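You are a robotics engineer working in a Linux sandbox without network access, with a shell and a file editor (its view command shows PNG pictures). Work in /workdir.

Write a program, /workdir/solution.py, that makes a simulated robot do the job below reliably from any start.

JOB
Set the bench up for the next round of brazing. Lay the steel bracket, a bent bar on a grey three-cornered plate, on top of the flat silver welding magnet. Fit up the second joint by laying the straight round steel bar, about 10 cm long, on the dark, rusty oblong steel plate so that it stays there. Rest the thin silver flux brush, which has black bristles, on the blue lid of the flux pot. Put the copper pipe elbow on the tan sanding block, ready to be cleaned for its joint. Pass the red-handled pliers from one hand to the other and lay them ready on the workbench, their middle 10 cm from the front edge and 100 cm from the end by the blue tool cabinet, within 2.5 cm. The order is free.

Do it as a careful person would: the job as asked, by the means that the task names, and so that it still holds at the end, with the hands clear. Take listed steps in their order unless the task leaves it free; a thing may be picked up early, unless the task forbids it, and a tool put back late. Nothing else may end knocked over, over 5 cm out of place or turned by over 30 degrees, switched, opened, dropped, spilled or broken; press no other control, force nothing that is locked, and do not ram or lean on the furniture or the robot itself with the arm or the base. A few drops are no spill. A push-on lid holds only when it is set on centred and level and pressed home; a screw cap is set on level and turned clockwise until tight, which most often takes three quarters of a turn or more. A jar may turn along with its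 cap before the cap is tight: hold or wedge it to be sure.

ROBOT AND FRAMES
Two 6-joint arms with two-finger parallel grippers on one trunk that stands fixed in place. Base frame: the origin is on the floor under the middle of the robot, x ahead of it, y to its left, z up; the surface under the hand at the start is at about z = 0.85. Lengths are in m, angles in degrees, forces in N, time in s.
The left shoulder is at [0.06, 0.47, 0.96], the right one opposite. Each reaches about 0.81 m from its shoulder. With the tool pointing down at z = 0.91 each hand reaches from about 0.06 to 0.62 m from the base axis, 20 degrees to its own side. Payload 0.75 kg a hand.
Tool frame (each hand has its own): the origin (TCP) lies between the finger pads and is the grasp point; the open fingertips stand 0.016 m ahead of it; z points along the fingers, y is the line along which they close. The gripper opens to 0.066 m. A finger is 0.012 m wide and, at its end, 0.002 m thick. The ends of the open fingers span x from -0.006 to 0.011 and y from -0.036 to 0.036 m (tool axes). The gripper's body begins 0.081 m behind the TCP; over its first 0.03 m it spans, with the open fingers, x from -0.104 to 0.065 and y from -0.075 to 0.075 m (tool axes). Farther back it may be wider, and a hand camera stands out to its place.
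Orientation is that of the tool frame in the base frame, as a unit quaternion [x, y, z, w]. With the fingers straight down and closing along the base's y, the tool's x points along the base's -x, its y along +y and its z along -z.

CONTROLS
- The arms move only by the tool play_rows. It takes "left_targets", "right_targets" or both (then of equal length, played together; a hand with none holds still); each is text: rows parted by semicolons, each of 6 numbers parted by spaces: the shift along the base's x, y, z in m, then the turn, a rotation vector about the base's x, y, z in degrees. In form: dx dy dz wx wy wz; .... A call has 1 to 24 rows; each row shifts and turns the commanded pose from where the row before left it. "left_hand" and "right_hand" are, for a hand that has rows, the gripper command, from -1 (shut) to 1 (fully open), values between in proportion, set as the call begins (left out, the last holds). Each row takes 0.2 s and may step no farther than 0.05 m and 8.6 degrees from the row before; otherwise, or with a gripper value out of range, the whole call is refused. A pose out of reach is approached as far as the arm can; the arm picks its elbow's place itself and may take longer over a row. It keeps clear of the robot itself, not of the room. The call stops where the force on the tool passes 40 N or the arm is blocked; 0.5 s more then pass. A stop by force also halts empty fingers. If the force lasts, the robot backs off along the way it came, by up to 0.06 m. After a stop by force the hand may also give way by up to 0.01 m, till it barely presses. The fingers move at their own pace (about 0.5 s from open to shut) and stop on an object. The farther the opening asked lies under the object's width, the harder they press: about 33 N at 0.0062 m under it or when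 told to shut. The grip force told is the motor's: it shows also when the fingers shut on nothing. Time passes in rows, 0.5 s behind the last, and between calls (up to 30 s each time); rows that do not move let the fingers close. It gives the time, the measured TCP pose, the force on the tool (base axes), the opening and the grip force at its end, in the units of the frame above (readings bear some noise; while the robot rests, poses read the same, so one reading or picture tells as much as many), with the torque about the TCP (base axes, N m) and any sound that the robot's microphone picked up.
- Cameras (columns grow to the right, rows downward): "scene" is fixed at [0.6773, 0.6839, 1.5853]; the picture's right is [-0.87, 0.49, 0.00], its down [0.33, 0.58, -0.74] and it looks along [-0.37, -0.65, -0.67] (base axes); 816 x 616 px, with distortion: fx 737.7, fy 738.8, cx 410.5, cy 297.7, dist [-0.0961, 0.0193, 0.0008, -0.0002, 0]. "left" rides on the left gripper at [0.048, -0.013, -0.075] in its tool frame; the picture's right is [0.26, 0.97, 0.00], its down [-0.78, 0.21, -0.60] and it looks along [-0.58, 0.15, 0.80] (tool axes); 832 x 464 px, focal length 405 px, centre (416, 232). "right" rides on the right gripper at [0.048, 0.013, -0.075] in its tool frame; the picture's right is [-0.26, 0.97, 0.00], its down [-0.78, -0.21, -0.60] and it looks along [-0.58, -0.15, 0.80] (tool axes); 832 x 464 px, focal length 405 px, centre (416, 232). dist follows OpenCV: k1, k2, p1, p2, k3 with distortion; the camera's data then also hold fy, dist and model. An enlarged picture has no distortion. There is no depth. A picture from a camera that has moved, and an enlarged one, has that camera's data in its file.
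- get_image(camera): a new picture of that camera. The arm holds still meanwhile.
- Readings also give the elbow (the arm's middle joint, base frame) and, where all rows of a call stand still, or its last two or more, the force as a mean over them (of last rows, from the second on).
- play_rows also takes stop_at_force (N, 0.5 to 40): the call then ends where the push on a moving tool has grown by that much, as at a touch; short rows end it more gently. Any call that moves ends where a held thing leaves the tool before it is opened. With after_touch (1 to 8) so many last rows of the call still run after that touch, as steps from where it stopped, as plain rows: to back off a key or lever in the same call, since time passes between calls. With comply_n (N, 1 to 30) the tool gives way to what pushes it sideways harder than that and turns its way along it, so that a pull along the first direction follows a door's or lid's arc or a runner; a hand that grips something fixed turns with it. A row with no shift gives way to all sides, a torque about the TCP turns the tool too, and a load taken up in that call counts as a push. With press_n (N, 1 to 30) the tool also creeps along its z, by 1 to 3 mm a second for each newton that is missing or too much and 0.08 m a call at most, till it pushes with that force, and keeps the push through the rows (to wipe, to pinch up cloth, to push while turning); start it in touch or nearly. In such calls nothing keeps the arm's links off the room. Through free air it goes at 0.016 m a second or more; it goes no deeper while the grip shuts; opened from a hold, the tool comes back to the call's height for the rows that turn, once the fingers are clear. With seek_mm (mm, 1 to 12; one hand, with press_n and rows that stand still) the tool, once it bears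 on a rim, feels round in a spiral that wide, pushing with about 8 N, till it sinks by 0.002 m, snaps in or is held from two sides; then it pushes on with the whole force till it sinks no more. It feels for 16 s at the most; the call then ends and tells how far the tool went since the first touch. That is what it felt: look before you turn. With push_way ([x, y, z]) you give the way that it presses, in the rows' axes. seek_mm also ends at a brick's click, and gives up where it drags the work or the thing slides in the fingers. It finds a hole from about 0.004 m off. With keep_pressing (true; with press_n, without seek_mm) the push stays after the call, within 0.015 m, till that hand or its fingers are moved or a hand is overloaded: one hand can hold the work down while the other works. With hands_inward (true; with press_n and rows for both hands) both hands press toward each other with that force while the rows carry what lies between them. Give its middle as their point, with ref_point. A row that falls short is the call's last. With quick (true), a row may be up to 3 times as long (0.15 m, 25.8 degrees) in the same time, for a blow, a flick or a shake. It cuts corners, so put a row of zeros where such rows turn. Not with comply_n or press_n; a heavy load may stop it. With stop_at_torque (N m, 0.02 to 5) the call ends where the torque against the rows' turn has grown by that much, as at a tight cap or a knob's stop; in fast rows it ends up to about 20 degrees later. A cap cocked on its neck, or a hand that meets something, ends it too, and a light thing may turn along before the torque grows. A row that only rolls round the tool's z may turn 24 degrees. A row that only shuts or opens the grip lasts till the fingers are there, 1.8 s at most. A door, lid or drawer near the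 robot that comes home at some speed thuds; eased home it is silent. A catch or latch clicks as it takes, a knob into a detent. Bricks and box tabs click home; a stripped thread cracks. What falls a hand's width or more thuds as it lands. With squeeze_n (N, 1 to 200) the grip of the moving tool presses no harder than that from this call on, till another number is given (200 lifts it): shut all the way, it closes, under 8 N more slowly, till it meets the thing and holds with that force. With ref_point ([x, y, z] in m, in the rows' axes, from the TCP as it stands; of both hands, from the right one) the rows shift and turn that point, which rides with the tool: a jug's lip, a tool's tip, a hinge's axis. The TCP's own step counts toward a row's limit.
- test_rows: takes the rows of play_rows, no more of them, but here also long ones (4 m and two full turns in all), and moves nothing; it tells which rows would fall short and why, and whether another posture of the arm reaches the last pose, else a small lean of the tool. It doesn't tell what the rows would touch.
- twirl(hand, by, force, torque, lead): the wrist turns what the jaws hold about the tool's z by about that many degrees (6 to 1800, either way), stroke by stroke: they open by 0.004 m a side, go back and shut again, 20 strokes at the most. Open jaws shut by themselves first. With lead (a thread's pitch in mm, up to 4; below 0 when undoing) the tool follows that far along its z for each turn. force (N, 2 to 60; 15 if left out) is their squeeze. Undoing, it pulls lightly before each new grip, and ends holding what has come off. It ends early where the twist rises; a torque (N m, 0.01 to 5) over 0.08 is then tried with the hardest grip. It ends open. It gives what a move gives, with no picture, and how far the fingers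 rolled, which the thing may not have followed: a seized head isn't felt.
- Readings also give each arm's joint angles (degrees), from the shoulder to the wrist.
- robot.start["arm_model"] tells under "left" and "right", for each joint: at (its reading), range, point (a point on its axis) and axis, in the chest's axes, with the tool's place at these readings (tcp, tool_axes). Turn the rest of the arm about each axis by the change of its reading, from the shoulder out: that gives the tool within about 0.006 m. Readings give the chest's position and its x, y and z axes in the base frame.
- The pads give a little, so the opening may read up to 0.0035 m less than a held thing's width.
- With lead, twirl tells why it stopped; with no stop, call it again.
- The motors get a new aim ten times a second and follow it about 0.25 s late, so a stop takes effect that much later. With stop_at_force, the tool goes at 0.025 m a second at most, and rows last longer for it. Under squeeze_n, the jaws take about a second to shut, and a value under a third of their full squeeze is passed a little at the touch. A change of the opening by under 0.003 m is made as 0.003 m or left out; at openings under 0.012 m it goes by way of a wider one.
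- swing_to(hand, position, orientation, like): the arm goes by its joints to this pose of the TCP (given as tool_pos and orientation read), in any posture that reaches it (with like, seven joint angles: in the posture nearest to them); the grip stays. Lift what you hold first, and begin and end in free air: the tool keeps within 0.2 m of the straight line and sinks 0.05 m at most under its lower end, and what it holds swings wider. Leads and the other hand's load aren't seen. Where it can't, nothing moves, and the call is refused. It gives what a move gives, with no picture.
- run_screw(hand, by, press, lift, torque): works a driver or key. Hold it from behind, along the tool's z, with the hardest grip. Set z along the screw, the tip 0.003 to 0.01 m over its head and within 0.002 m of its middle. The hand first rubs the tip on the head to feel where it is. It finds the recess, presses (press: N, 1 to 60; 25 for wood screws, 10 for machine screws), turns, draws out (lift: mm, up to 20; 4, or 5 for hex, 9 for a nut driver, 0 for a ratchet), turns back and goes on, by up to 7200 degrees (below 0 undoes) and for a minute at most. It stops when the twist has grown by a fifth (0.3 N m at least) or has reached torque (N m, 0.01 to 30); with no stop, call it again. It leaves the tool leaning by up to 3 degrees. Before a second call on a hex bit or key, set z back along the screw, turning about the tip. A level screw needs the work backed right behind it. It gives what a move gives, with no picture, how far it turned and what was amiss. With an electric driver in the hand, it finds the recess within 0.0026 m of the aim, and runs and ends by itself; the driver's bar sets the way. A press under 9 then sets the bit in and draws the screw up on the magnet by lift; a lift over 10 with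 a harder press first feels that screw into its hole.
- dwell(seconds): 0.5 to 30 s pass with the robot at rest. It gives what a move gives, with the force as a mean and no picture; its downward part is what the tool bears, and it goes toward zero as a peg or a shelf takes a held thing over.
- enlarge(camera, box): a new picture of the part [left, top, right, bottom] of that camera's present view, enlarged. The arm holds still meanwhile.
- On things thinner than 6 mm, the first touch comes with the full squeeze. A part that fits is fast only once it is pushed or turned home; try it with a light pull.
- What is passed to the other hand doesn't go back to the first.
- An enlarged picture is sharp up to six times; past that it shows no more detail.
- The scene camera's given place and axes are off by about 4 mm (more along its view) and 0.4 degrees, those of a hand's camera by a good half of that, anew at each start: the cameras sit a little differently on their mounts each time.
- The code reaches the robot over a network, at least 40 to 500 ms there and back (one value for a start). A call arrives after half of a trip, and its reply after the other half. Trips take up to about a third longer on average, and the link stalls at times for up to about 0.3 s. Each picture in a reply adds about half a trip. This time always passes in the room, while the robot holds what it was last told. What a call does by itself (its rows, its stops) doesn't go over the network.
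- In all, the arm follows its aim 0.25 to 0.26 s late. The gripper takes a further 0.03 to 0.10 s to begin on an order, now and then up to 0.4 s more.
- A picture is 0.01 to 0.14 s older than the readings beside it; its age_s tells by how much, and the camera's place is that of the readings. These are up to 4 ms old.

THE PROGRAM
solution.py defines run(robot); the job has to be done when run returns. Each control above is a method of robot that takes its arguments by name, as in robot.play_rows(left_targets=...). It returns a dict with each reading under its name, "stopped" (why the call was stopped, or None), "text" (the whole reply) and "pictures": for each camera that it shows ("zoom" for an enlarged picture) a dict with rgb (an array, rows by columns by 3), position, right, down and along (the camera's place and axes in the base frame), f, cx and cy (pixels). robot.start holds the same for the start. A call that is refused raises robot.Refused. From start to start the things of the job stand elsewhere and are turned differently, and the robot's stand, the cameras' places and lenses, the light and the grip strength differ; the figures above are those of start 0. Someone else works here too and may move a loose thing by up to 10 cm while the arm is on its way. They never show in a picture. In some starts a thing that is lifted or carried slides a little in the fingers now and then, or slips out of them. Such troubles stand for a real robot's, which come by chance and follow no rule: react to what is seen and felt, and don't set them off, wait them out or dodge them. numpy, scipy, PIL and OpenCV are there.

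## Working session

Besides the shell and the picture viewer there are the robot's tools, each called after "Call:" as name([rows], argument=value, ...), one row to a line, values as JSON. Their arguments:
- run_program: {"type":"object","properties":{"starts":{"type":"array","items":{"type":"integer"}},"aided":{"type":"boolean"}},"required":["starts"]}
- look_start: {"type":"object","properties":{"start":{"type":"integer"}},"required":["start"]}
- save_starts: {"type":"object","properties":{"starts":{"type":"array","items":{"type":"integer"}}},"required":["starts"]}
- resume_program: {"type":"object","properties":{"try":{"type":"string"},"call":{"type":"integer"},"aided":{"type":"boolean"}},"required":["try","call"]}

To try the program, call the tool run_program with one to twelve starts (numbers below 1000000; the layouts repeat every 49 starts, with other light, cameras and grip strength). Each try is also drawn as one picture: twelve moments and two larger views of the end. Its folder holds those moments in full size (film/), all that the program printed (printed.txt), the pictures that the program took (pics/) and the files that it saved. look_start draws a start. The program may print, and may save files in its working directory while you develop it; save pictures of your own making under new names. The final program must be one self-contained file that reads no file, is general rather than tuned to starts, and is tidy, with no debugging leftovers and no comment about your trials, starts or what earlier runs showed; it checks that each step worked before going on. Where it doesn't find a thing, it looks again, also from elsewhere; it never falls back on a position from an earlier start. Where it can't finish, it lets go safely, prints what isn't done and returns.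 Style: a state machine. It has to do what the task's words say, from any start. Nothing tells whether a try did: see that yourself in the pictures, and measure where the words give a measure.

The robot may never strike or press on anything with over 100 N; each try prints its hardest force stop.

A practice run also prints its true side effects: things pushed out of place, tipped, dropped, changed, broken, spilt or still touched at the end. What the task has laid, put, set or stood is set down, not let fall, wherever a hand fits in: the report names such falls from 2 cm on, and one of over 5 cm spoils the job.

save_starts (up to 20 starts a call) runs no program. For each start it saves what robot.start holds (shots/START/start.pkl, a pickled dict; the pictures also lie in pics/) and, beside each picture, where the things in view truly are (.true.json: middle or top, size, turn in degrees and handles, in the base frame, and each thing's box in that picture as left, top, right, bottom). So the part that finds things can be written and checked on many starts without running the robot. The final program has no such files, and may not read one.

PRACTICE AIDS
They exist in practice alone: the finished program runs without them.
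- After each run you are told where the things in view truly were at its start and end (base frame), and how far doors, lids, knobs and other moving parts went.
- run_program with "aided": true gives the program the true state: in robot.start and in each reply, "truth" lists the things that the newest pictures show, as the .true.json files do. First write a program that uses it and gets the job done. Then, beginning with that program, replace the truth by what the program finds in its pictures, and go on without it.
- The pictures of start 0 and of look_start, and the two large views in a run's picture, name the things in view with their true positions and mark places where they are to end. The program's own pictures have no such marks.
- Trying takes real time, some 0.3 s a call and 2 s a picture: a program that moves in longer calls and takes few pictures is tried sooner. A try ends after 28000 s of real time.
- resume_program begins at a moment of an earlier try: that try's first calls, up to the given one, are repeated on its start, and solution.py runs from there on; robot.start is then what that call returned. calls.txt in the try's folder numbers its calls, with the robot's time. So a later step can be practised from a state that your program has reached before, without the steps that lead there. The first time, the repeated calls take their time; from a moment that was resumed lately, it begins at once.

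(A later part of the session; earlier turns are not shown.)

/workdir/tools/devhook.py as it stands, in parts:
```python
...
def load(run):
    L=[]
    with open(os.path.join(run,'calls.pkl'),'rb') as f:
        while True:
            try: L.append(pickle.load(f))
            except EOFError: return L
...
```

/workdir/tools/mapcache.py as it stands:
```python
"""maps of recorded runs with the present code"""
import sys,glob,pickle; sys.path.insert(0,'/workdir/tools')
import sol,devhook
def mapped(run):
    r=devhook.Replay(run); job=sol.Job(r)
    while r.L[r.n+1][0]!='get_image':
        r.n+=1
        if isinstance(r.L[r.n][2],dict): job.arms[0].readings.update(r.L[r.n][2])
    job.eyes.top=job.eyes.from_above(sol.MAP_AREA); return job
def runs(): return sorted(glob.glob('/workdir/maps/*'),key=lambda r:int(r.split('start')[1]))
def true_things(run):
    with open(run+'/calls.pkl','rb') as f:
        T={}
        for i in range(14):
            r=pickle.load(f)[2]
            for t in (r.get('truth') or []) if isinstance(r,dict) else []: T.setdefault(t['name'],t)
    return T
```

```bash
cd /workdir; cat tools/devhook.py
```

```text
"""Dev only: records the calls, logs the program's inner steps, replays a recorded try."""
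import pickle, time, os, traceback, numpy as np, cv2
class Recorder:
    def __init__(s, robot):
        s._r=robot; s.start=robot.start; s.Refused=robot.Refused; s.n=0; s.t=0; s.truth={}
        s._f=open('calls.pkl','wb'); pickle.dump(('start',{},robot.start),s._f)
        for t in robot.start.get('truth',[]): s.truth[t['name']]=t
    def __getattr__(s,name):
        fn=getattr(s._r,name)
        def call(**k):
            s.n+=1
            try: r=fn(**k)
            except s.Refused as e: pickle.dump((name,k,str(e)),s._f); raise
            pickle.dump((name,k,r),s._f); s._f.flush(); s.t=r.get('time',s.t)
            for t in r.get('truth') or []: s.truth[t['name']]=t
            return r
        return call
def load(run):
    L=[]
    with open(os.path.join(run,'calls.pkl'),'rb') as f:
        while True:
            try: L.append(pickle.load(f))
            except EOFError: return L
class Done(BaseException): pass
class Replay:
    class Refused(Exception): pass
    def __init__(s,run,upto=10**9):
        s.L=load(run); s.start=s.L[0][2]; s.n=0; s.t=0; s.upto=upto; s.truth={}
    def __getattr__(s,name):
        def call(**k):
            s.n+=1
            if s.n>=min(len(s.L),s.upto) or s.L[s.n][0]!=name: raise Done(f'replay ends at {s.n}: {name}')
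            r=s.L[s.n][2]
            if isinstance(r,str): raise s.Refused(r)
            s.t=r.get('time',s.t)
            for t in r.get('truth') or []: s.truth[t['name']]=t
            return r
        return call
def draw(G,view,items):
    t=view.tone; rgb=np.exp(np.dstack([t[...,0]-t[...,2]-.11,t[...,0],t[...,0]+t[...,1]+.25])+4.85)-4
    im=np.ascontiguousarray((rgb*(.55+.45*view.seen[...,None])).clip(0,255).astype(np.uint8))
    for sh,pose in items:
        p=G['carry'](pose,sh.points.reshape(-1,3)); o=(sh.outward.reshape(-1,3)@pose[:3,:3].T+G['unit'](np.cross(sh.along.reshape(-1,3)@pose[:3,:3].T,p-view.position)))
        p=p+o*np.repeat((sh.inner+sh.outer)/2+.0007*sh.along[:,0].any(1),4)[:,None]
        for u,v in view.project(p[::2]): cv2.circle(im,(int(u),int(v)),1,(0,255,0),-1)
    return im
def instrument(G,robot,out):
    f=open(os.path.join(out,'log.txt'),'w'); os.makedirs(os.path.join(out,'fit'),exist_ok=True); t0=time.process_time()
    def log(*a): print('%d|'%robot.n,*a,file=f,flush=True)
    G['_log']=log
    mm=lambda v:' '.join('%.1f'%(x*1000) for x in v); dg=lambda v:' '.join('%.1f'%x for x in np.degrees(v))
    P=lambda p:'(%s y%.0f)'%(mm(p[:3,3]-[0,0,.85]),G['yaw_of'](p))
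    def wrap(cls,name,after=None,before=None):
        if not hasattr(G[cls],name): return
        old=getattr(G[cls],name)
        def new(self,*a,**k):
            b=before(self,*a,**k) if before else None
            r=old(self,*a,**k)
            if after: after(self,r,b,*a,**k)
            return r
        new.__name__=name; setattr(G[cls],name,new)
    for st in 'map_bench survey search choose measure_bench approach pick hand_over deliver set_down inspect recover finish'.split():
        wrap('Job',st,before=lambda self,st=st:(G.__setitem__('_job',self),G.__setitem__('_state',st),log('== %s t=%.0f cpu=%.0f'%(st,robot.t,time.process_time()-t0))))
    def desc(g):
        p=g.hold; return '%s g%d t%d l%d o%d'%(g.arm.side[0],g.shape.grips.index(g.grip),round(np.degrees(np.arctan2(-p[2,0],-p[2,2]))),round(np.degrees(np.arcsin(p[2,1]))),g.opening*1000)
    wrap('Job','plan_for',lambda s,r,b,sh:log('plan',sh.name,r and '%.1f %s > %s %s'%(r.cost,desc(r.grasp),r.taker and desc(r.taker),P(r.place))))
    wrap('Job','measure_bench',lambda s,r,b:log('goal',s.planner.goal,'scene err',(s.calibration.values[:6]).round(1)))
    wrap('Job','map_bench',lambda s,r,b:log('front',s.planner.front))
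    wrap('View','edge',lambda s,r,b,*a:log(' edge',r))
    wrap('Grain','register',lambda s,r,b,v,p,d:log(' reg doubt %.1f h %.0f'%(d,(v.position[2]-.85)*1000),r and 'area %.0f share %.2f sd %s'%(r.area*1e4,r.share,mm(np.sqrt(np.diag(r.spread))[:3]))))
    wrap('Calibration','learn',lambda s,r,b,arm,c,fix:log(' learn',arm.side[0],r,'moved',mm(G['twist_between'](b,arm.pose)[:3]),'/',dg(G['twist_between'](b,arm.pose)[3:]),' left',mm((fix.view.pose@np.linalg.inv(c)@arm.reading)[:3,3]-arm.pose[:3,3])),lambda s,arm,c,fix:arm.pose)
    wrap('Arm','touch_down',lambda s,r,b,g,*a:log(' touch',s.side[0],'off',mm(s.pose[:3,3]-g[:3,3]),'/',dg(G['twist_between'](g,s.pose)[3:]),'F',s.readings[s.side+'_contact_force'],'calls',robot.n-b),lambda s,g,*a:robot.n)
    wrap('Arm','set_opening',lambda s,r,b,o:log(' grip',s.side[0],'%.0f -> %.1f'%(o*1000,s.width*1000),s.readings[s.side+'_grasp_force']) if o==0 else None)
    cnt=[0]
    def save(eyes,sh,views,pose):
        for v in views:
            cnt[0]+=1; im=draw(G,v,[(sh,pose)] if pose is not None else [])
            cv2.imwrite(os.path.join(out,'fit','%03d_%03d_%s.jpg'%(robot.n,cnt[0],sh.name.split()[-1])),im)
    def followed(s,r,b,sh,views,*a):
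        log(' follow',sh.name,'moved %.1f'%(r*1000),P(s.things[sh])); save(s,sh,views,s.things[sh])
    wrap('Eyes','follow',followed)
    wrap('Eyes','look_again',lambda s,r,b,sh,v:log('  again',sh.name,'c%.2f s%.2f d%.1f'%(r.clearness,r.share,np.linalg.norm((r.pose-s.things[sh])[:3,3])*1000)) if len(v)>1 or v[0].distortion is None or r.clearness<.55 else None)
    wrap('Shape','search',lambda s,r,b,v,area,z=.85,*a:log('  search',s.name,r and 'c%.2f s%.2f m%.2f %s'%(r.clearness,r.share,r.merit,P(r.pose))) if r and r.clearness>.4 else None)
    def fitted(s,r,b,views,pose,reach,twists=None):
        if twists is not None:
            tw=G['twist_between'](pose,r.pose); log(' inhand',s.name,'c%.2f s%.2f'%(r.clearness,r.share),mm(tw[:3]@pose[:3,:3]),'/',dg(tw[3:]@pose[:3,:3])); save(None,s,views,r.pose)
    wrap('Shape','fit',fitted)
    vf=open(os.path.join(out,'views.pkl'),'wb')
    def keep(s,r,b,*a):
        job=G['_job']; ld=job.load
        pickle.dump(dict(n=robot.n,t00=r.tone[5,5].copy(),seen=np.packbits(r.seen>0),pose=r.pose,things={k.name:v.copy() for k,v in s.things.items()},
            load=ld and (ld.shape.name,ld.arm.side,ld.hold,ld.arm.pose),truth=dict(robot.truth),state=G.get('_state')),vf); vf.flush()
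    wrap('Eyes','hand',keep); wrap('Eyes','scene',keep)
    old=G['Mishap'].__init__
    def init(self,*a): log('!! MISHAP',*a); old(self,*a)
    G['Mishap'].__init__=init
def run(G,plain,robot):
    rec=Recorder(robot); instrument(G,rec,'.')
    try: plain(rec)
    except Exception: traceback.print_exc(); G['_log'](traceback.format_exc())
    if G['_job'].planner.goal is not None: print('goal',G['_job'].planner.goal.round(4),'calls',rec.n)
if __name__=='__main__':
    import sys
    src=open(sys.argv[3] if len(sys.argv)>3 else '/workdir/tools/sol.py').read().split('# ---- dev hook')[0]
    import types; m=types.ModuleType('solx'); sys.modules['solx']=m; G=m.__dict__; exec(src,G)
    r=Replay(sys.argv[1],int(sys.argv[2]) if len(sys.argv)>2 else 10**9); os.system('rm -rf /tmp/rp; mkdir -p /tmp/rp'); instrument(G,r,'/tmp/rp')
    try: G['run'](r)
    except Done as e: print(e)
```

```bash
cd /workdir; python3 tools/mkcache.py runs/020_start33 runs/020_start34 runs/020_start35 runs/020_start36 runs/020_start37 runs/020_start38 runs/020_start39 2>&1 | tail -8; python3 tools/vw.py runs/020_start33 14 16 214 217
```

```text
runs/020_start33 [14, 16, 18, 20]
runs/020_start34 [15, 17, 19, 21]
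runs/020_start35 [15, 17, 19, 21]
runs/020_start36 [15, 17, 19, 21]
runs/020_start37 [14, 16, 18, 20]
runs/020_start38 [15, 17, 19, 21]
runs/020_start39 [15, 17, 19, 21]
```

View /tmp/vw.png

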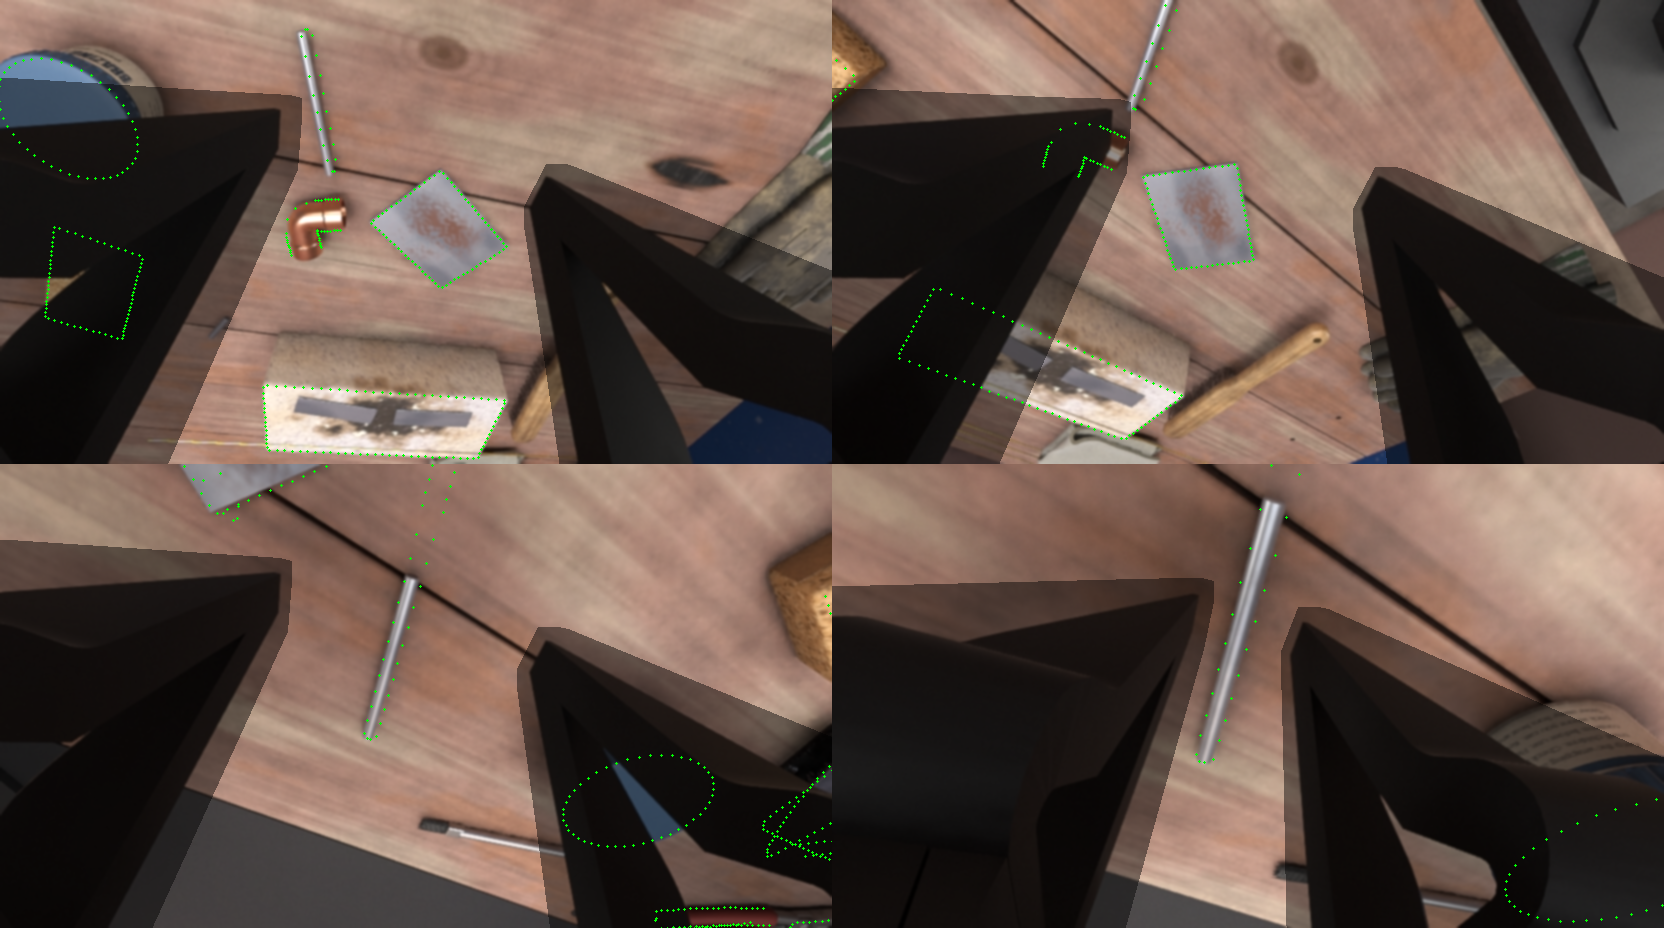

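```bash
cd /workdir; grep -v "reg doubt\|learn\|again\|search" runs/020_start37/log.txt | cut -c1-220 | sed -n '/plan pliers/,$p' | head -70; cat tools/calls.py
```

```text
170| plan pliers 9.1 r g1 t-24 l0 o66 > l g4 t49 l0 o66 (302.5 -201.7 0.0 y120)
170| plan flux brush 0.8 r g0 t24 l0 o26 > None (438.2 3.9 49.0 y75)
170| == approach t=284 cpu=69
175|  follow flux brush moved 3.3 (237.7 65.3 0.0 y84)
175| == pick t=310 cpu=70
178|  follow flux brush moved 4.9 (236.8 60.9 0.0 y84)
186|  touch r off 1.9 -1.7 -0.7 / 0.2 -0.2 -0.1 F [1.6, -4.5, 14.2] calls 8
188|  grip r 0 -> 5.7 33.1
189| == deliver t=330 cpu=71
193|  follow flux pot moved 0.7 (438.0 2.6 0.0 y-5)
193| == set_down t=335 cpu=71
198|  touch r off -1.1 1.8 3.3 / 0.4 -0.1 -0.1 F [0.9, -1.4, 8.6] calls 5
203| == inspect t=350 cpu=71
208|  follow flux pot moved 1.7 (439.0 3.6 0.0 y-5)
208|  follow flux brush moved 8.2 (437.3 8.1 49.0 y78)
208| == survey t=358 cpu=74
209| == choose t=358 cpu=75
209| plan pliers 9.1 r g1 t-24 l0 o66 > l g4 t49 l0 o66 (302.5 -201.7 0.0 y120)
209| == approach t=358 cpu=89
212|  follow pliers moved 3.0 (561.0 -344.4 0.0 y0)
212| == pick t=382 cpu=91
215|  follow pliers moved 2.0 (560.5 -343.7 0.0 y1)
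222|  touch r off 0.5 0.2 -1.8 / 0.1 0.1 0.1 F [1.7, 0.8, 12.1] calls 7
224|  grip r 0 -> 53.6 33.3
225| == hand_over t=400 cpu=91
236|  inhand pliers c0.63 s1.29 -3.7 0.0 -0.7 / 0.0 1.2 0.0
239|  grip l 0 -> 43.9 32.8
240| !! MISHAP the right arm stopped: stopped in row 3 (left hand): the held thing left the tool; the commanded pose is now the measured one
240| == recover t=431 cpu=92
248| !! MISHAP the pliers has slipped
248| == recover t=454 cpu=92
249| !! MISHAP the pliers has slipped
249| == recover t=456 cpu=92
250| !! MISHAP the pliers has slipped
250| == recover t=457 cpu=92
251| !! MISHAP the pliers has slipped
251| == recover t=458 cpu=93
252| !! MISHAP the pliers has slipped
252| == recover t=460 cpu=93
253| !! MISHAP the pliers has slipped
253| == recover t=461 cpu=93
254| !! MISHAP the pliers has slipped
254| == recover t=462 cpu=93
255| !! MISHAP the pliers has slipped
255| == recover t=463 cpu=93
256| !! MISHAP the pliers has slipped
256| == recover t=464 cpu=93
257| !! MISHAP the pliers has slipped
257| == recover t=466 cpu=93
258| !! MISHAP the pliers has slipped
258| == recover t=467 cpu=93
259| !! MISHAP the pliers has slipped
259| == recover t=468 cpu=93
260| !! MISHAP the pliers has slipped
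260| == recover t=470 cpu=93
261| !! MISHAP the pliers has slipped
261| == recover t=471 cpu=93
262| !! MISHAP the pliers has slipped
262| == recover t=472 cpu=93
263| !! MISHAP the pliers has slipped
263| == recover t=473 cpu=93
264| !! MISHAP the pliers has slipped
264| == recover t=474 cpu=93
265| !! MISHAP the pliers has slipped
265| == recover t=476 cpu=93
266| !! MISHAP the pliers has slipped
266| == recover t=477 cpu=93
267| !! MISHAP the pliers has slipped
267| == recover t=478 cpu=93
268| !! MISHAP the pliers has slipped
import sys; sys.path.insert(0,'/workdir/tools')
from sol import *
from devhook import load
def show(run,a,b):
    L=load(run); R=dict(L[0][2]); cal=Calibration(np.zeros(3)+[0,0,2]); arms={h:Arm(None,h,R,cal) for h in('left','right')}
    cmd={h:arms[h].reading for h in arms}
    for i,(n,k,r) in enumerate(L[1:],1):
        if n=='swing_to' and not isinstance(r,str):
            R.update(r); cmd[k['hand']]=frame(k['position'],Rotation.from_quat(k['orientation']).as_matrix())
        if n!='play_rows' or isinstance(r,str):
            if a<=i<=b: print(i,n,r if isinstance(r,str) else k.get('camera'))
            continue
        h='left' if 'left_targets' in k else 'right'; rows=np.array([[float(x) for x in row.split()] for row in k[h+'_targets'].split(';')])
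        p0=arms[h].reading; R.update(r); A=arms[h]
        for row in rows: cmd[h]=nudged(cmd[h],np.r_[row[:3],np.radians(row[3:])])
        if r['stopped']: cmd[h]=A.reading
        if a<=i<=b:
            f=lambda v,n=1:' '.join('%.*f'%(n,x) for x in v); pc=Posture(A.shoulder,cmd[h])
            print(i,h[0],'n%d'%len(rows),'ask',f(rows.sum(0)[:3]*1000,0),'got',f((A.reading-p0)[:3,3]*1000),'z%.1f'%((A.reading[2,3]-.85)*1000),'lag',f((cmd[h]-A.reading)[:3,3]*1000,0),'ql',f(pc.angles-A.posture.angles),'F',f(r[h+'_contact_force'],0),'sp %.3f/%.3f'%(A.posture.span,pc.span),'w%.1f'%(A.width*1000),(r['stopped'] or '')[:90])
if __name__=='__main__':
    for i in range(2,len(sys.argv),2): show(sys.argv[1],int(sys.argv[i]),int(sys.argv[i+1]))
```

View /workdir/runs/020_start37/film.png

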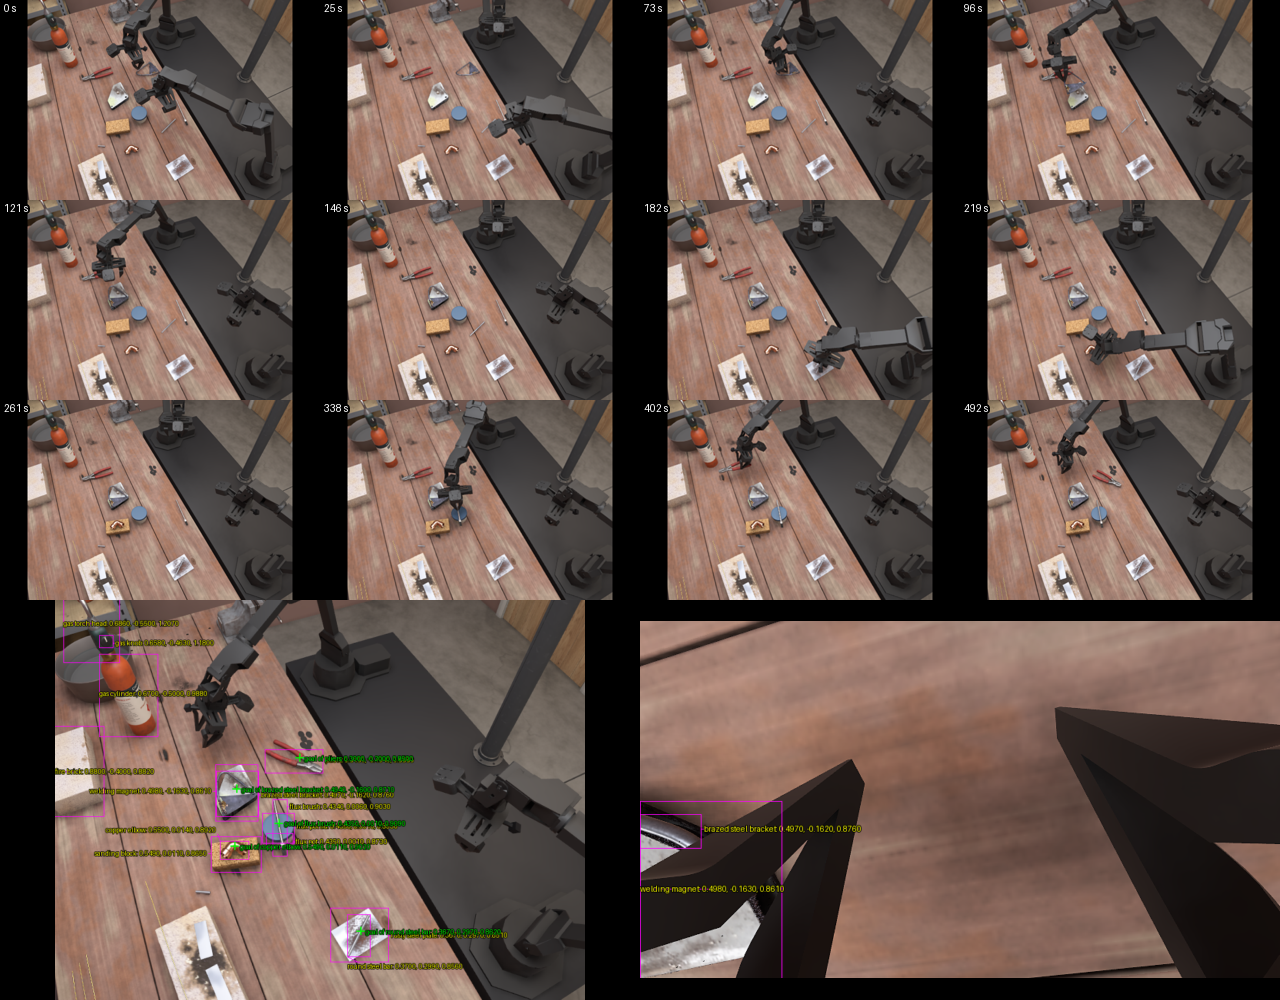

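```bash
cd /workdir; python3 tools/calls.py runs/020_start37 226 244; python3 - <<'E'
import sys; sys.path.insert(0,'tools')
from devhook import load
L=load('runs/020_start37')
for i in (234,235,236,238,239,240,241):
    n,k,r=L[i]; print(i,n,r.get('left_width'),r.get('right_width'),r.get('left_grasp_force'),r.get('right_grasp_force'),[ (t.get('centre') or t.get('middle'),t.get('yaw')) for t in r.get('truth') or [] if t['name']=='pliers'])
print(L[240][2]['text'])
E
ls runs/020_start37/fit | grep -i "^23"; ls runs/020_start37/film; for r in runs/0{16,17,18,19,20}_*; do echo -n "$(basename $r) "; grep -h "plan pliers" $r/log.txt | grep "> l" | tail -1 | cut -d' ' -f4-14 | tr '\n' ' '; sed -n '/== hand_over/,/== inspect/p' $r/log.txt | grep "inhand\|grip\|MISHAP\|touch" | head -4 | cut -d'|' -f2 | cut -c1-62 | tr '\n' '|'; echo; done
```

```text
226 r n3 ask -2 -0 38 got 1.3 1.3 37.3 z84.5 lag 4 0 28 ql -0.1 -2.7 -0.9 0.1 0.2 -0.1 F 0 -0 -12 sp 0.430/0.433 w53.6 
227 r n24 ask -108 57 -17 got -107.0 59.0 3.4 z87.9 lag 3 -1 7 ql -0.4 -0.2 -1.1 -0.0 0.9 0.2 F -14 -7 -4 sp 0.495/0.499 w53.6 
228 r n19 ask -92 51 6 got -90.2 48.1 0.9 z88.8 lag 1 1 12 ql -0.2 -1.9 0.1 0.7 -0.3 -0.4 F 15 7 -2 sp 0.380/0.379 w53.5 
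229 r n4 ask 1 -1 -36 got 1.4 -0.7 -23.2 z65.6 lag 1 1 -0 ql -0.2 0.2 0.0 0.8 -0.4 -0.5 F 1 2 5 sp 0.370/0.370 w53.5 
230 r n2 ask -3 3 -2 got -2.1 2.2 -3.5 z62.1 lag 1 2 1 ql 0.1 0.2 -0.4 0.3 0.1 0.2 F 2 -0 4 sp 0.369/0.370 w53.5 
231 l n3 ask 0 0 0 got 0.0 0.0 0.0 z196.6 lag -1 -1 3 ql -0.3 -0.4 -0.3 -0.0 0.0 -0.3 F 1 0 -0 sp 0.365/0.366 w66.0 
232 l n14 ask 145 -407 -93 got 142.4 -401.8 -101.2 z95.4 lag 1 -6 11 ql 0.1 0.0 -1.4 -0.4 -0.3 0.7 F -3 19 1 sp 0.517/0.521 w66.0 
233 l n2 ask 11 2 -2 got 8.2 -1.4 -1.3 z94.1 lag 4 -3 10 ql 0.3 -0.2 -1.0 0.1 -0.0 -0.0 F -7 21 -1 sp 0.520/0.523 w66.0 
234 get_image left
235 get_image right
236 enlarge scene
237 l n7 ask 10 -17 -26 got 10.5 -15.2 -25.7 z68.4 lag 4 -5 10 ql 0.1 0.2 -1.7 0.1 0.4 -0.1 F -6 21 2 sp 0.533/0.537 w66.0 
238 l n7 ask 11 -19 -22 got 9.5 -20.4 -22.8 z45.6 lag 5 -3 10 ql 0.2 -0.1 -1.3 0.2 0.3 -0.2 F -8 26 1 sp 0.554/0.557 w66.0 
239 l n3 ask 0 0 0 got -0.3 -0.6 -0.1 z45.5 lag 5 -2 10 ql 0.4 -0.3 -0.8 -0.3 -0.2 0.8 F -7 24 1 sp 0.555/0.557 w43.9 
240 r n3 ask 0 0 0 got 0.0 0.1 -0.2 z59.8 lag 0 0 0 ql 0.0 0.0 0.0 0.0 0.0 0.0 F 3 2 2 sp 0.367/0.367 w65.5 stopped in row 3 (left hand): the held thing left the tool; the commanded pose is now the 
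241 l n3 ask 0 0 0 got -0.6 0.1 0.0 z41.1 lag 5 -4 15 ql 0.2 -0.6 -0.7 0.7 -0.6 -0.2 F -2 5 -1 sp 0.555/0.557 w49.0 
242 l n10 ask -19 30 40 got -16.9 28.7 24.1 z65.2 lag 2 -3 31 ql 0.1 -2.4 -0.3 0.2 -0.5 -0.3 F 8 -26 -2 sp 0.528/0.529 w49.0 
243 l n2 ask 0 -1 17 got -1.2 0.1 10.2 z75.4 lag 4 -4 38 ql 0.2 -2.6 -1.1 0.1 -0.1 0.1 F 0 1 -10 sp 0.531/0.533 w49.0 
244 l n14 ask -156 421 80 got -153.0 414.9 119.1 z194.5 lag 0 2 -1 ql -0.0 -0.7 0.7 0.2 -0.6 -0.0 F 2 -13 4 sp 0.360/0.357 w49.0 
234 get_image None None None None [([0.307, -0.2, 0.9], 118.0)]
235 get_image None None None None [([0.307, -0.2, 0.9], 118.0)]
236 enlarge None None None None [([0.307, -0.2, 0.9], 118.0)]
238 play_rows 0.066 0.0535 0.0 32.7 [([0.306, -0.2, 0.899], 118.0)]
239 play_rows 0.0439 0.0535 32.8 33.4 [([0.307, -0.2, 0.899], 118.0)]
240 play_rows 0.029 0.0655 32.8 0.1 [([0.311, -0.203, 0.894], 123.0)]
241 play_rows 0.049 0.0655 0.0 0.1 [([0.316, -0.194, 0.858], 123.0)]
time: 430.9
left_tool_pos: [0.2952, -0.1799, 0.8911]
left_orientation: [0.453, 0.801, -0.19, 0.342]
left_contact_force: [-3.6, 12.8, -2.3]
left_mean force: [-5.27, 20.16, 0.63]
left_moment: [-0.43, -0.14, -0.19]
left_width: 0.029
left_grasp_force: 32.8
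left_joint angles: [73.1, 48.3, 0.0, 58.2, -21.2, 30.2, 28.3]
left_elbow: [0.1358, 0.218, 1.1149]
right_tool_pos: [0.3172, -0.2354, 0.9098]
right_orientation: [0.494, 0.842, 0.101, -0.192]
right_contact_force: [2.9, 1.7, 2.3]
right_mean force: [3.08, 1.47, 1.99]
right_moment: [-0.18, 0.29, 0.16]
right_width: 0.0655
right_grasp_force: 0.1
right_joint angles: [28.3, 5.9, 0.0, 116.7, 28.6, 62.2, 74.3]
right_elbow: [0.1389, -0.4269, 1.2519]
right joints allow a turn about the tool's z of: [100.0, -250.0]
chest position: [0.0, -0.0001, 0.9599]
chest axes: [[1.0, 0.0, 0.0], [0.0, 1.0, 0.0], [0.0, 0.0, 1.0]]
stopped in row 3 (left hand): the held thing left the tool; the commanded pose is now the measured one
236_036_pliers.jpg
236_037_pliers.jpg
236_038_pliers.jpg
00_0s.png
01_25s.png
02_73s.png
03_96s.png
04_121s.png
05_146s.png
06_182s.png
07_219s.png
08_261s.png
09_338s.png
10_402s.png
11_492s.png
016_start2 7.0 r g2 t34 l0 o66 > l g3 t-34 l0   inhand pliers c0.71 s1.69 -4.8 -0.0 -6.5 / -0.0 7.5 0.0|  grip l 0 -> 47.3 32.7|  touch l off -0.1 -1.3 1.2 / -0.3 0.1 -0.0 F [2.1, -3.6, 7.2]|
016_start20 6.1 r g3 t-24 l0 o66 > l g2 t42 l0   inhand pliers c0.68 s1.29 -2.4 0.0 0.2 / -0.0 3.1 0.0|  grip l 0 -> 54.2 33.3|  touch l off 0.6 -0.6 4.4 / -0.2 -0.4 -0.2 F [-1.4, -8.2, 10.|
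016_start23 6.1 r g2 t-34 l0 o66 > l g3 t34 l0   inhand pliers c0.72 s1.36 -0.2 -0.0 -4.0 / 0.0 4.6 0.0|  grip l 0 -> 47.4 22.1|  touch l off -2.1 -3.0 2.8 / -1.1 -0.2 -0.3 F [1.2, -1.8, 10.|
016_start5 5.8 r g3 t-24 l0 o66 > l g2 t42 l0   inhand pliers c0.63 s1.59 1.8 0.0 -0.3 / 0.0 -4.4 -0.0|  grip l 0 -> 54.2 20.1|  touch l off -1.6 -0.4 4.6 / -0.2 -0.2 0.2 F [-2.3, 10.5, 7.3|
016_start7 5.7 r g3 t-24 l0 o66 > l g2 t42 l0   inhand pliers c0.46 s1.22 8.7 -0.0 0.9 / -0.0 12.6 -0.0|  grip l 0 -> 54.2 32.9|  touch l off -2.0 -2.5 7.4 / -1.3 -0.3 -0.4 F [-0.1, -2.4, 8.|
016_start8 6.7 r g2 t-24 l0 o66 > l g3 t42 l0   inhand pliers c0.74 s1.34 2.9 0.0 -1.7 / -0.0 2.0 0.0|  grip l 0 -> 47.5 27.6|  touch l off -1.2 -1.5 3.7 / -0.5 -0.4 -0.5 F [5.8, -6.5, 6.1|
017_start10 6.1 r g2 t-34 l0 o66 > l g3 t-34 l0   inhand pliers c0.76 s1.21 -1.1 0.0 0.0 / 0.0 0.0 0.0|  grip l 0 -> 47.4 28.1|  touch l off -1.4 -0.1 3.8 / -0.5 0.0 -0.2 F [-1.7, 1.4, 6.5]|
017_start11 5.7 r g3 t-24 l0 o66 > l g2 t42 l0   inhand pliers c0.52 s1.40 -0.2 -0.0 0.1 / -0.0 1.7 -0.0|  grip l 0 -> 54.0 32.7|  touch l off 0.9 -0.5 3.9 / -0.2 -0.2 -0.2 F [-2.6, 6.4, 6.8]|
017_start13 8.0 r g2 t34 l0 o66 > l g3 t-34 l0   inhand pliers c0.64 s1.45 -5.8 0.0 -3.0 / -0.0 3.5 -0.0|  grip l 0 -> 46.5 31.7|  touch l off -1.3 -0.9 3.8 / -0.5 -0.1 -0.2 F [4.9, -0.7, 9.1|
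017_start14 5.7 r g3 t-24 l0 o66 > l g2 t42 l0   inhand pliers c0.61 s1.43 1.4 -0.0 0.0 / -0.0 0.5 0.0|  grip l 0 -> 54.2 28.9|  touch l off 0.0 -0.8 2.4 / -0.4 -0.1 -0.1 F [-0.4, 0.3, 5.9]|
017_start15 5.7 r g3 t-24 l0 o66 > l g2 t42 l0   inhand pliers c0.63 s1.36 -5.3 -0.0 0.0 / -0.0 0.4 -0.0|  grip l 0 -> 54.1 30.9|  touch l off 0.8 -1.0 3.7 / -0.8 -0.1 0.1 F [-6.1, 22.5, 3.9]|
017_start16 7.8 r g3 t-24 l0 o66 > l g2 t42 l0   inhand pliers c0.73 s1.16 -4.9 -0.0 -0.1 / 0.0 -1.4 -0.0|  grip l 0 -> 54.2 27.9| !! MISHAP the left arm stopped: stopped in row 4 (left hand):| !! MISHAP the left arm stopped: stopped in row 2 (left hand):|
017_start17 6.1 r g2 t-24 l0 o66 > l g3 t42 l0   inhand pliers c0.74 s1.28 6.0 -0.0 -0.7 / -0.0 0.8 -0.0|  grip l 0 -> 47.1 32.6|  touch l off 1.4 -0.5 5.4 / -0.7 0.1 0.2 F [9.7, -6.5, 10.7] |
017_start18 6.8 r g2 t-24 l0 o66 > l g3 t42 l0   inhand pliers c0.76 s1.31 -3.7 0.0 0.4 / -0.0 -0.5 -0.0|  grip l 0 -> 46.6 32.8|  touch l off 1.3 -1.7 6.6 / -0.5 0.1 0.2 F [0.9, -4.6, 6.9] c|
017_start19 5.5 r g3 t-34 l0 o66 > l g2 t34 l0  !! MISHAP the right arm stopped: stopped in row 9 (right hand|  touch r off -1.0 0.7 0.4 / 0.1 -0.4 -0.2 F [-6.1, 0.7, 15.4]|  grip r 0 -> 54.2 33.2| !! MISHAP the right arm stopped: stopped in row 8 (right hand|
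017_start21 6.0 r g2 t-24 l0 o66 > l g3 t42 l0   inhand pliers c0.77 s1.12 0.0 0.0 -2.4 / -0.0 2.7 -0.0|  grip l 0 -> 47.0 28.8|  touch l off 0.3 -2.3 7.4 / -0.9 -0.1 -0.2 F [2.6, 1.5, 10.4]|
017_start22 6.0 r g2 t-24 l0 o66 > l g3 t42 l0   inhand pliers c0.79 s1.07 3.8 0.0 -4.0 / -0.0 4.6 -0.0|  grip l 0 -> 47.4 32.9|  touch l off -1.6 -1.1 6.3 / -0.2 0.2 -0.1 F [-13.1, 22.0, 3.|
017_start9 5.8 r g3 t-24 l0 o66 > l g2 t42 l0  !! MISHAP the right arm stopped: stopped in row 9 (right hand|  touch r off -0.6 1.4 2.0 / 0.1 0.1 -0.5 F [7.0, -1.3, 17.0] |  grip r 0 -> 47.9 33.4|  inhand pliers c0.71 s1.72 -1.7 0.0 -0.2 / -0.0 -2.4 -0.0|
018_start12 8.5 r g3 t-24 l0 o66 > l g2 t49 l0   inhand pliers c0.61 s1.60 2.0 0.0 -0.6 / -0.0 -8.1 -0.0|  grip l 0 -> 54.0 31.9|  touch l off -0.4 -1.5 4.0 / -0.3 -0.5 -0.2 F [-1.7, 7.1, 8.0|
018_start15 
018_start16 
018_start19 
018_start21 
018_start24 
018_start25 
018_start26 8.3 r g2 t-24 l0 o66 > l g4 t42 l0   inhand pliers c0.44 s1.28 -1.0 0.0 6.0 / -0.0 -6.8 -0.0|  grip l 0 -> 42.1 24.6|  touch l off -0.6 -2.0 3.0 / -0.8 -0.3 -0.2 F [0.5, -4.4, 6.0|
018_start27 6.1 r g2 t-34 l0 o66 > l g3 t-34 l0   inhand pliers c0.74 s1.26 -0.2 -0.0 -3.2 / -0.0 3.7 -0.0|  grip l 0 -> 48.8 33.3|  touch l off -1.4 -0.9 3.3 / -1.0 0.3 0.6 F [-0.4, 0.9, 7.7] |
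018_start28 8.2 r g4 t-12 l0 o66 > l g2 t49 l0   inhand pliers c0.67 s1.29 -8.4 0.0 -0.1 / -0.0 -0.8 -0.0|  grip l 0 -> 54.4 29.4|  touch l off 1.9 0.4 4.5 / -0.0 -0.3 -0.1 F [-1.3, 2.7, 6.1] |
018_start30 
018_start32 
019_start15 5.7 r g3 t-24 l0 o66 > l g2 t42 l0   inhand pliers c0.61 s1.33 -3.0 -0.0 0.1 / -0.0 1.0 -0.0|  grip l 0 -> 54.1 31.2|  touch l off 0.3 -1.1 3.0 / -0.6 0.1 0.1 F [-2.3, 12.9, 2.2] |
019_start16 8.5 r g3 t-24 l0 o66 > l g2 t49 l0   inhand pliers c0.68 s1.34 -5.4 -0.0 0.1 / 0.0 1.0 0.0|  grip l 0 -> 53.9 27.8|  touch l off 0.3 -1.0 5.8 / -1.0 -0.1 0.3 F [1.4, 1.6, 6.2] c|
019_start19 6.3 r g2 t-24 l0 o66 > l g3 t42 l0   inhand pliers c0.72 s1.28 3.6 0.0 -0.0 / 0.0 0.0 0.0|  grip l 0 -> 47.4 33.3|  touch l off 0.6 1.4 3.2 / -0.3 0.2 0.3 F [6.3, -3.5, 10.5] c|
019_start21 6.0 r g2 t-24 l0 o66 > l g3 t42 l0   inhand pliers c0.77 s1.07 2.1 0.0 3.2 / 0.0 -3.7 -0.0|  grip l 0 -> 48.0 28.9|  touch l off -0.6 -1.3 5.8 / -0.1 -0.1 0.1 F [-8.9, 9.4, 3.0]|
019_start24 6.1 r g2 t-24 l0 o66 > l g3 t42 l0   inhand pliers c0.68 s1.03 2.4 0.0 -1.9 / 0.0 2.2 -0.0|  grip l 0 -> 47.8 25.7|  touch l off 0.7 0.5 6.3 / -0.3 -0.0 0.1 F [1.5, -1.4, 7.4] c|
019_start25 6.3 r g2 t-24 l0 o66 > l g3 t42 l0   inhand pliers c0.77 s1.09 1.0 0.0 0.8 / 0.0 -0.9 -0.0|  grip l 0 -> 47.5 31.1|  touch l off 3.1 0.6 6.5 / -0.3 -0.2 0.4 F [3.0, -8.1, 7.0] c|
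019_start29 6.1 r g3 t-24 l0 o66 > l g2 t42 l0   inhand pliers c0.61 s1.26 -5.7 0.0 0.0 / 0.0 0.2 -0.0|  grip l 0 -> 54.1 33.1|  touch l off 1.6 -0.6 4.1 / -0.4 -0.3 0.0 F [-2.2, 4.0, 5.8] |
019_start30 5.9 r g3 t-24 l0 o66 > l g2 t42 l0   inhand pliers c0.76 s1.71 -4.9 0.0 -0.1 / 0.0 -0.9 0.0|  grip l 0 -> 54.1 32.9|  touch l off 0.4 -0.3 4.1 / -0.1 -0.3 -0.1 F [-11.0, 23.5, 2.|
019_start31 6.1 r g2 t-34 l0 o66 > l g3 t-34 l0   inhand pliers c0.78 s1.10 -0.4 -0.0 -2.6 / -0.0 3.0 -0.0|  grip l 0 -> 48.0 32.7|  touch l off 1.1 0.8 8.2 / -0.5 0.3 0.1 F [4.6, -6.1, 8.5] ca|
019_start32 8.5 r g3 t-24 l0 o66 > l g2 t49 l0   inhand pliers c0.62 s1.24 -6.7 0.0 -0.1 / -0.0 -1.2 0.0|  grip l 0 -> 54.2 26.3|  touch l off 1.5 -0.8 5.1 / -0.8 -0.4 -0.2 F [1.4, -13.1, 8.5|
020_start13 5.7 r g3 t-34 l0 o66 > l g2 t-34 l0   inhand pliers c0.80 s1.02 -2.6 -0.0 -0.1 / -0.0 -1.3 0.0|  grip l 0 -> 54.0 32.3|  touch l off 2.3 -0.7 4.4 / -0.6 -0.3 0.3 F [4.2, -4.9, 7.4] |
020_start15 5.7 r g3 t-24 l0 o66 > l g2 t42 l0   inhand pliers c0.66 s1.71 2.2 0.0 -0.3 / 0.0 -3.9 0.0|  grip l 0 -> 54.1 31.0|  touch l off -0.9 -1.8 2.7 / -0.8 -0.1 -0.1 F [2.0, -2.5, 7.1|
020_start33 5.4 r g3 t-24 l0 o66 > l g2 t42 l0   inhand pliers c0.68 s1.31 -5.9 0.0 0.1 / 0.0 1.1 0.0|  grip l 0 -> 54.0 33.2|  touch l off 3.7 0.2 5.4 / -0.7 -0.3 0.3 F [1.2, -8.1, 7.1] c|
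020_start34 5.4 r g3 t-34 l0 o66 > l g2 t-34 l0   inhand pliers c0.75 s1.02 -3.4 0.0 -0.5 / -0.0 -6.6 -0.0|  grip l 0 -> 53.5 31.0|  touch l off -2.1 -1.8 1.2 / -0.4 -0.3 -0.2 F [1.5, -9.0, 9.4|
020_start35 5.9 r g2 t34 l0 o66 > l g3 t-34 l0   inhand pliers c0.75 s1.64 -2.1 -0.0 -0.4 / 0.0 0.5 -0.0|  grip l 0 -> 48.0 26.4|  touch l off 1.2 -2.8 1.4 / -0.7 -0.5 -0.2 F [0.6, -3.7, 7.5]|
020_start36 5.5 r g3 t-24 l0 o66 > l g2 t42 l0   inhand pliers c0.60 s1.21 4.8 -0.0 -0.6 / 0.0 -8.1 0.0|  grip l 0 -> 54.1 27.6|  touch l off 2.3 -0.4 1.4 / -0.4 -0.5 -0.0 F [-2.4, 4.4, 8.3]|
020_start37 9.1 r g1 t-24 l0 o66 > l g4 t49 l0   inhand pliers c0.63 s1.29 -3.7 0.0 -0.7 / 0.0 1.2 0.0|  grip l 0 -> 43.9 32.8| !! MISHAP the right arm stopped: stopped in row 3 (left hand)| !! MISHAP the pliers has slipped|
020_start38 5.7 r g2 t34 l0 o66 > l g3 t-34 l0   inhand pliers c0.67 s1.40 -1.8 0.0 -0.4 / 0.0 0.4 0.0|  grip l 0 -> 49.0 20.8|  touch l off 0.2 -0.9 0.7 / -0.4 -0.1 0.4 F [2.4, -3.2, 9.0] |
020_start39 6.8 r g2 t34 l0 o66 > l g3 t-34 l0   inhand pliers c0.74 s1.40 2.0 0.0 -0.6 / -0.0 0.7 0.0|  grip l 0 -> 48.1 30.2|  touch l off 0.3 -0.4 2.7 / -0.3 0.1 0.3 F [4.9, -2.2, 8.5] c|
020_start9 5.6 r g3 t-24 l0 o66 > l g2 t42 l0   inhand pliers c0.71 s1.66 -4.0 0.0 -0.2 / 0.0 -2.5 0.0|  grip l 0 -> 54.3 33.2|  touch l off -2.4 -2.6 3.9 / -0.6 -0.3 -0.5 F [4.4, -11.6, 9.|
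```

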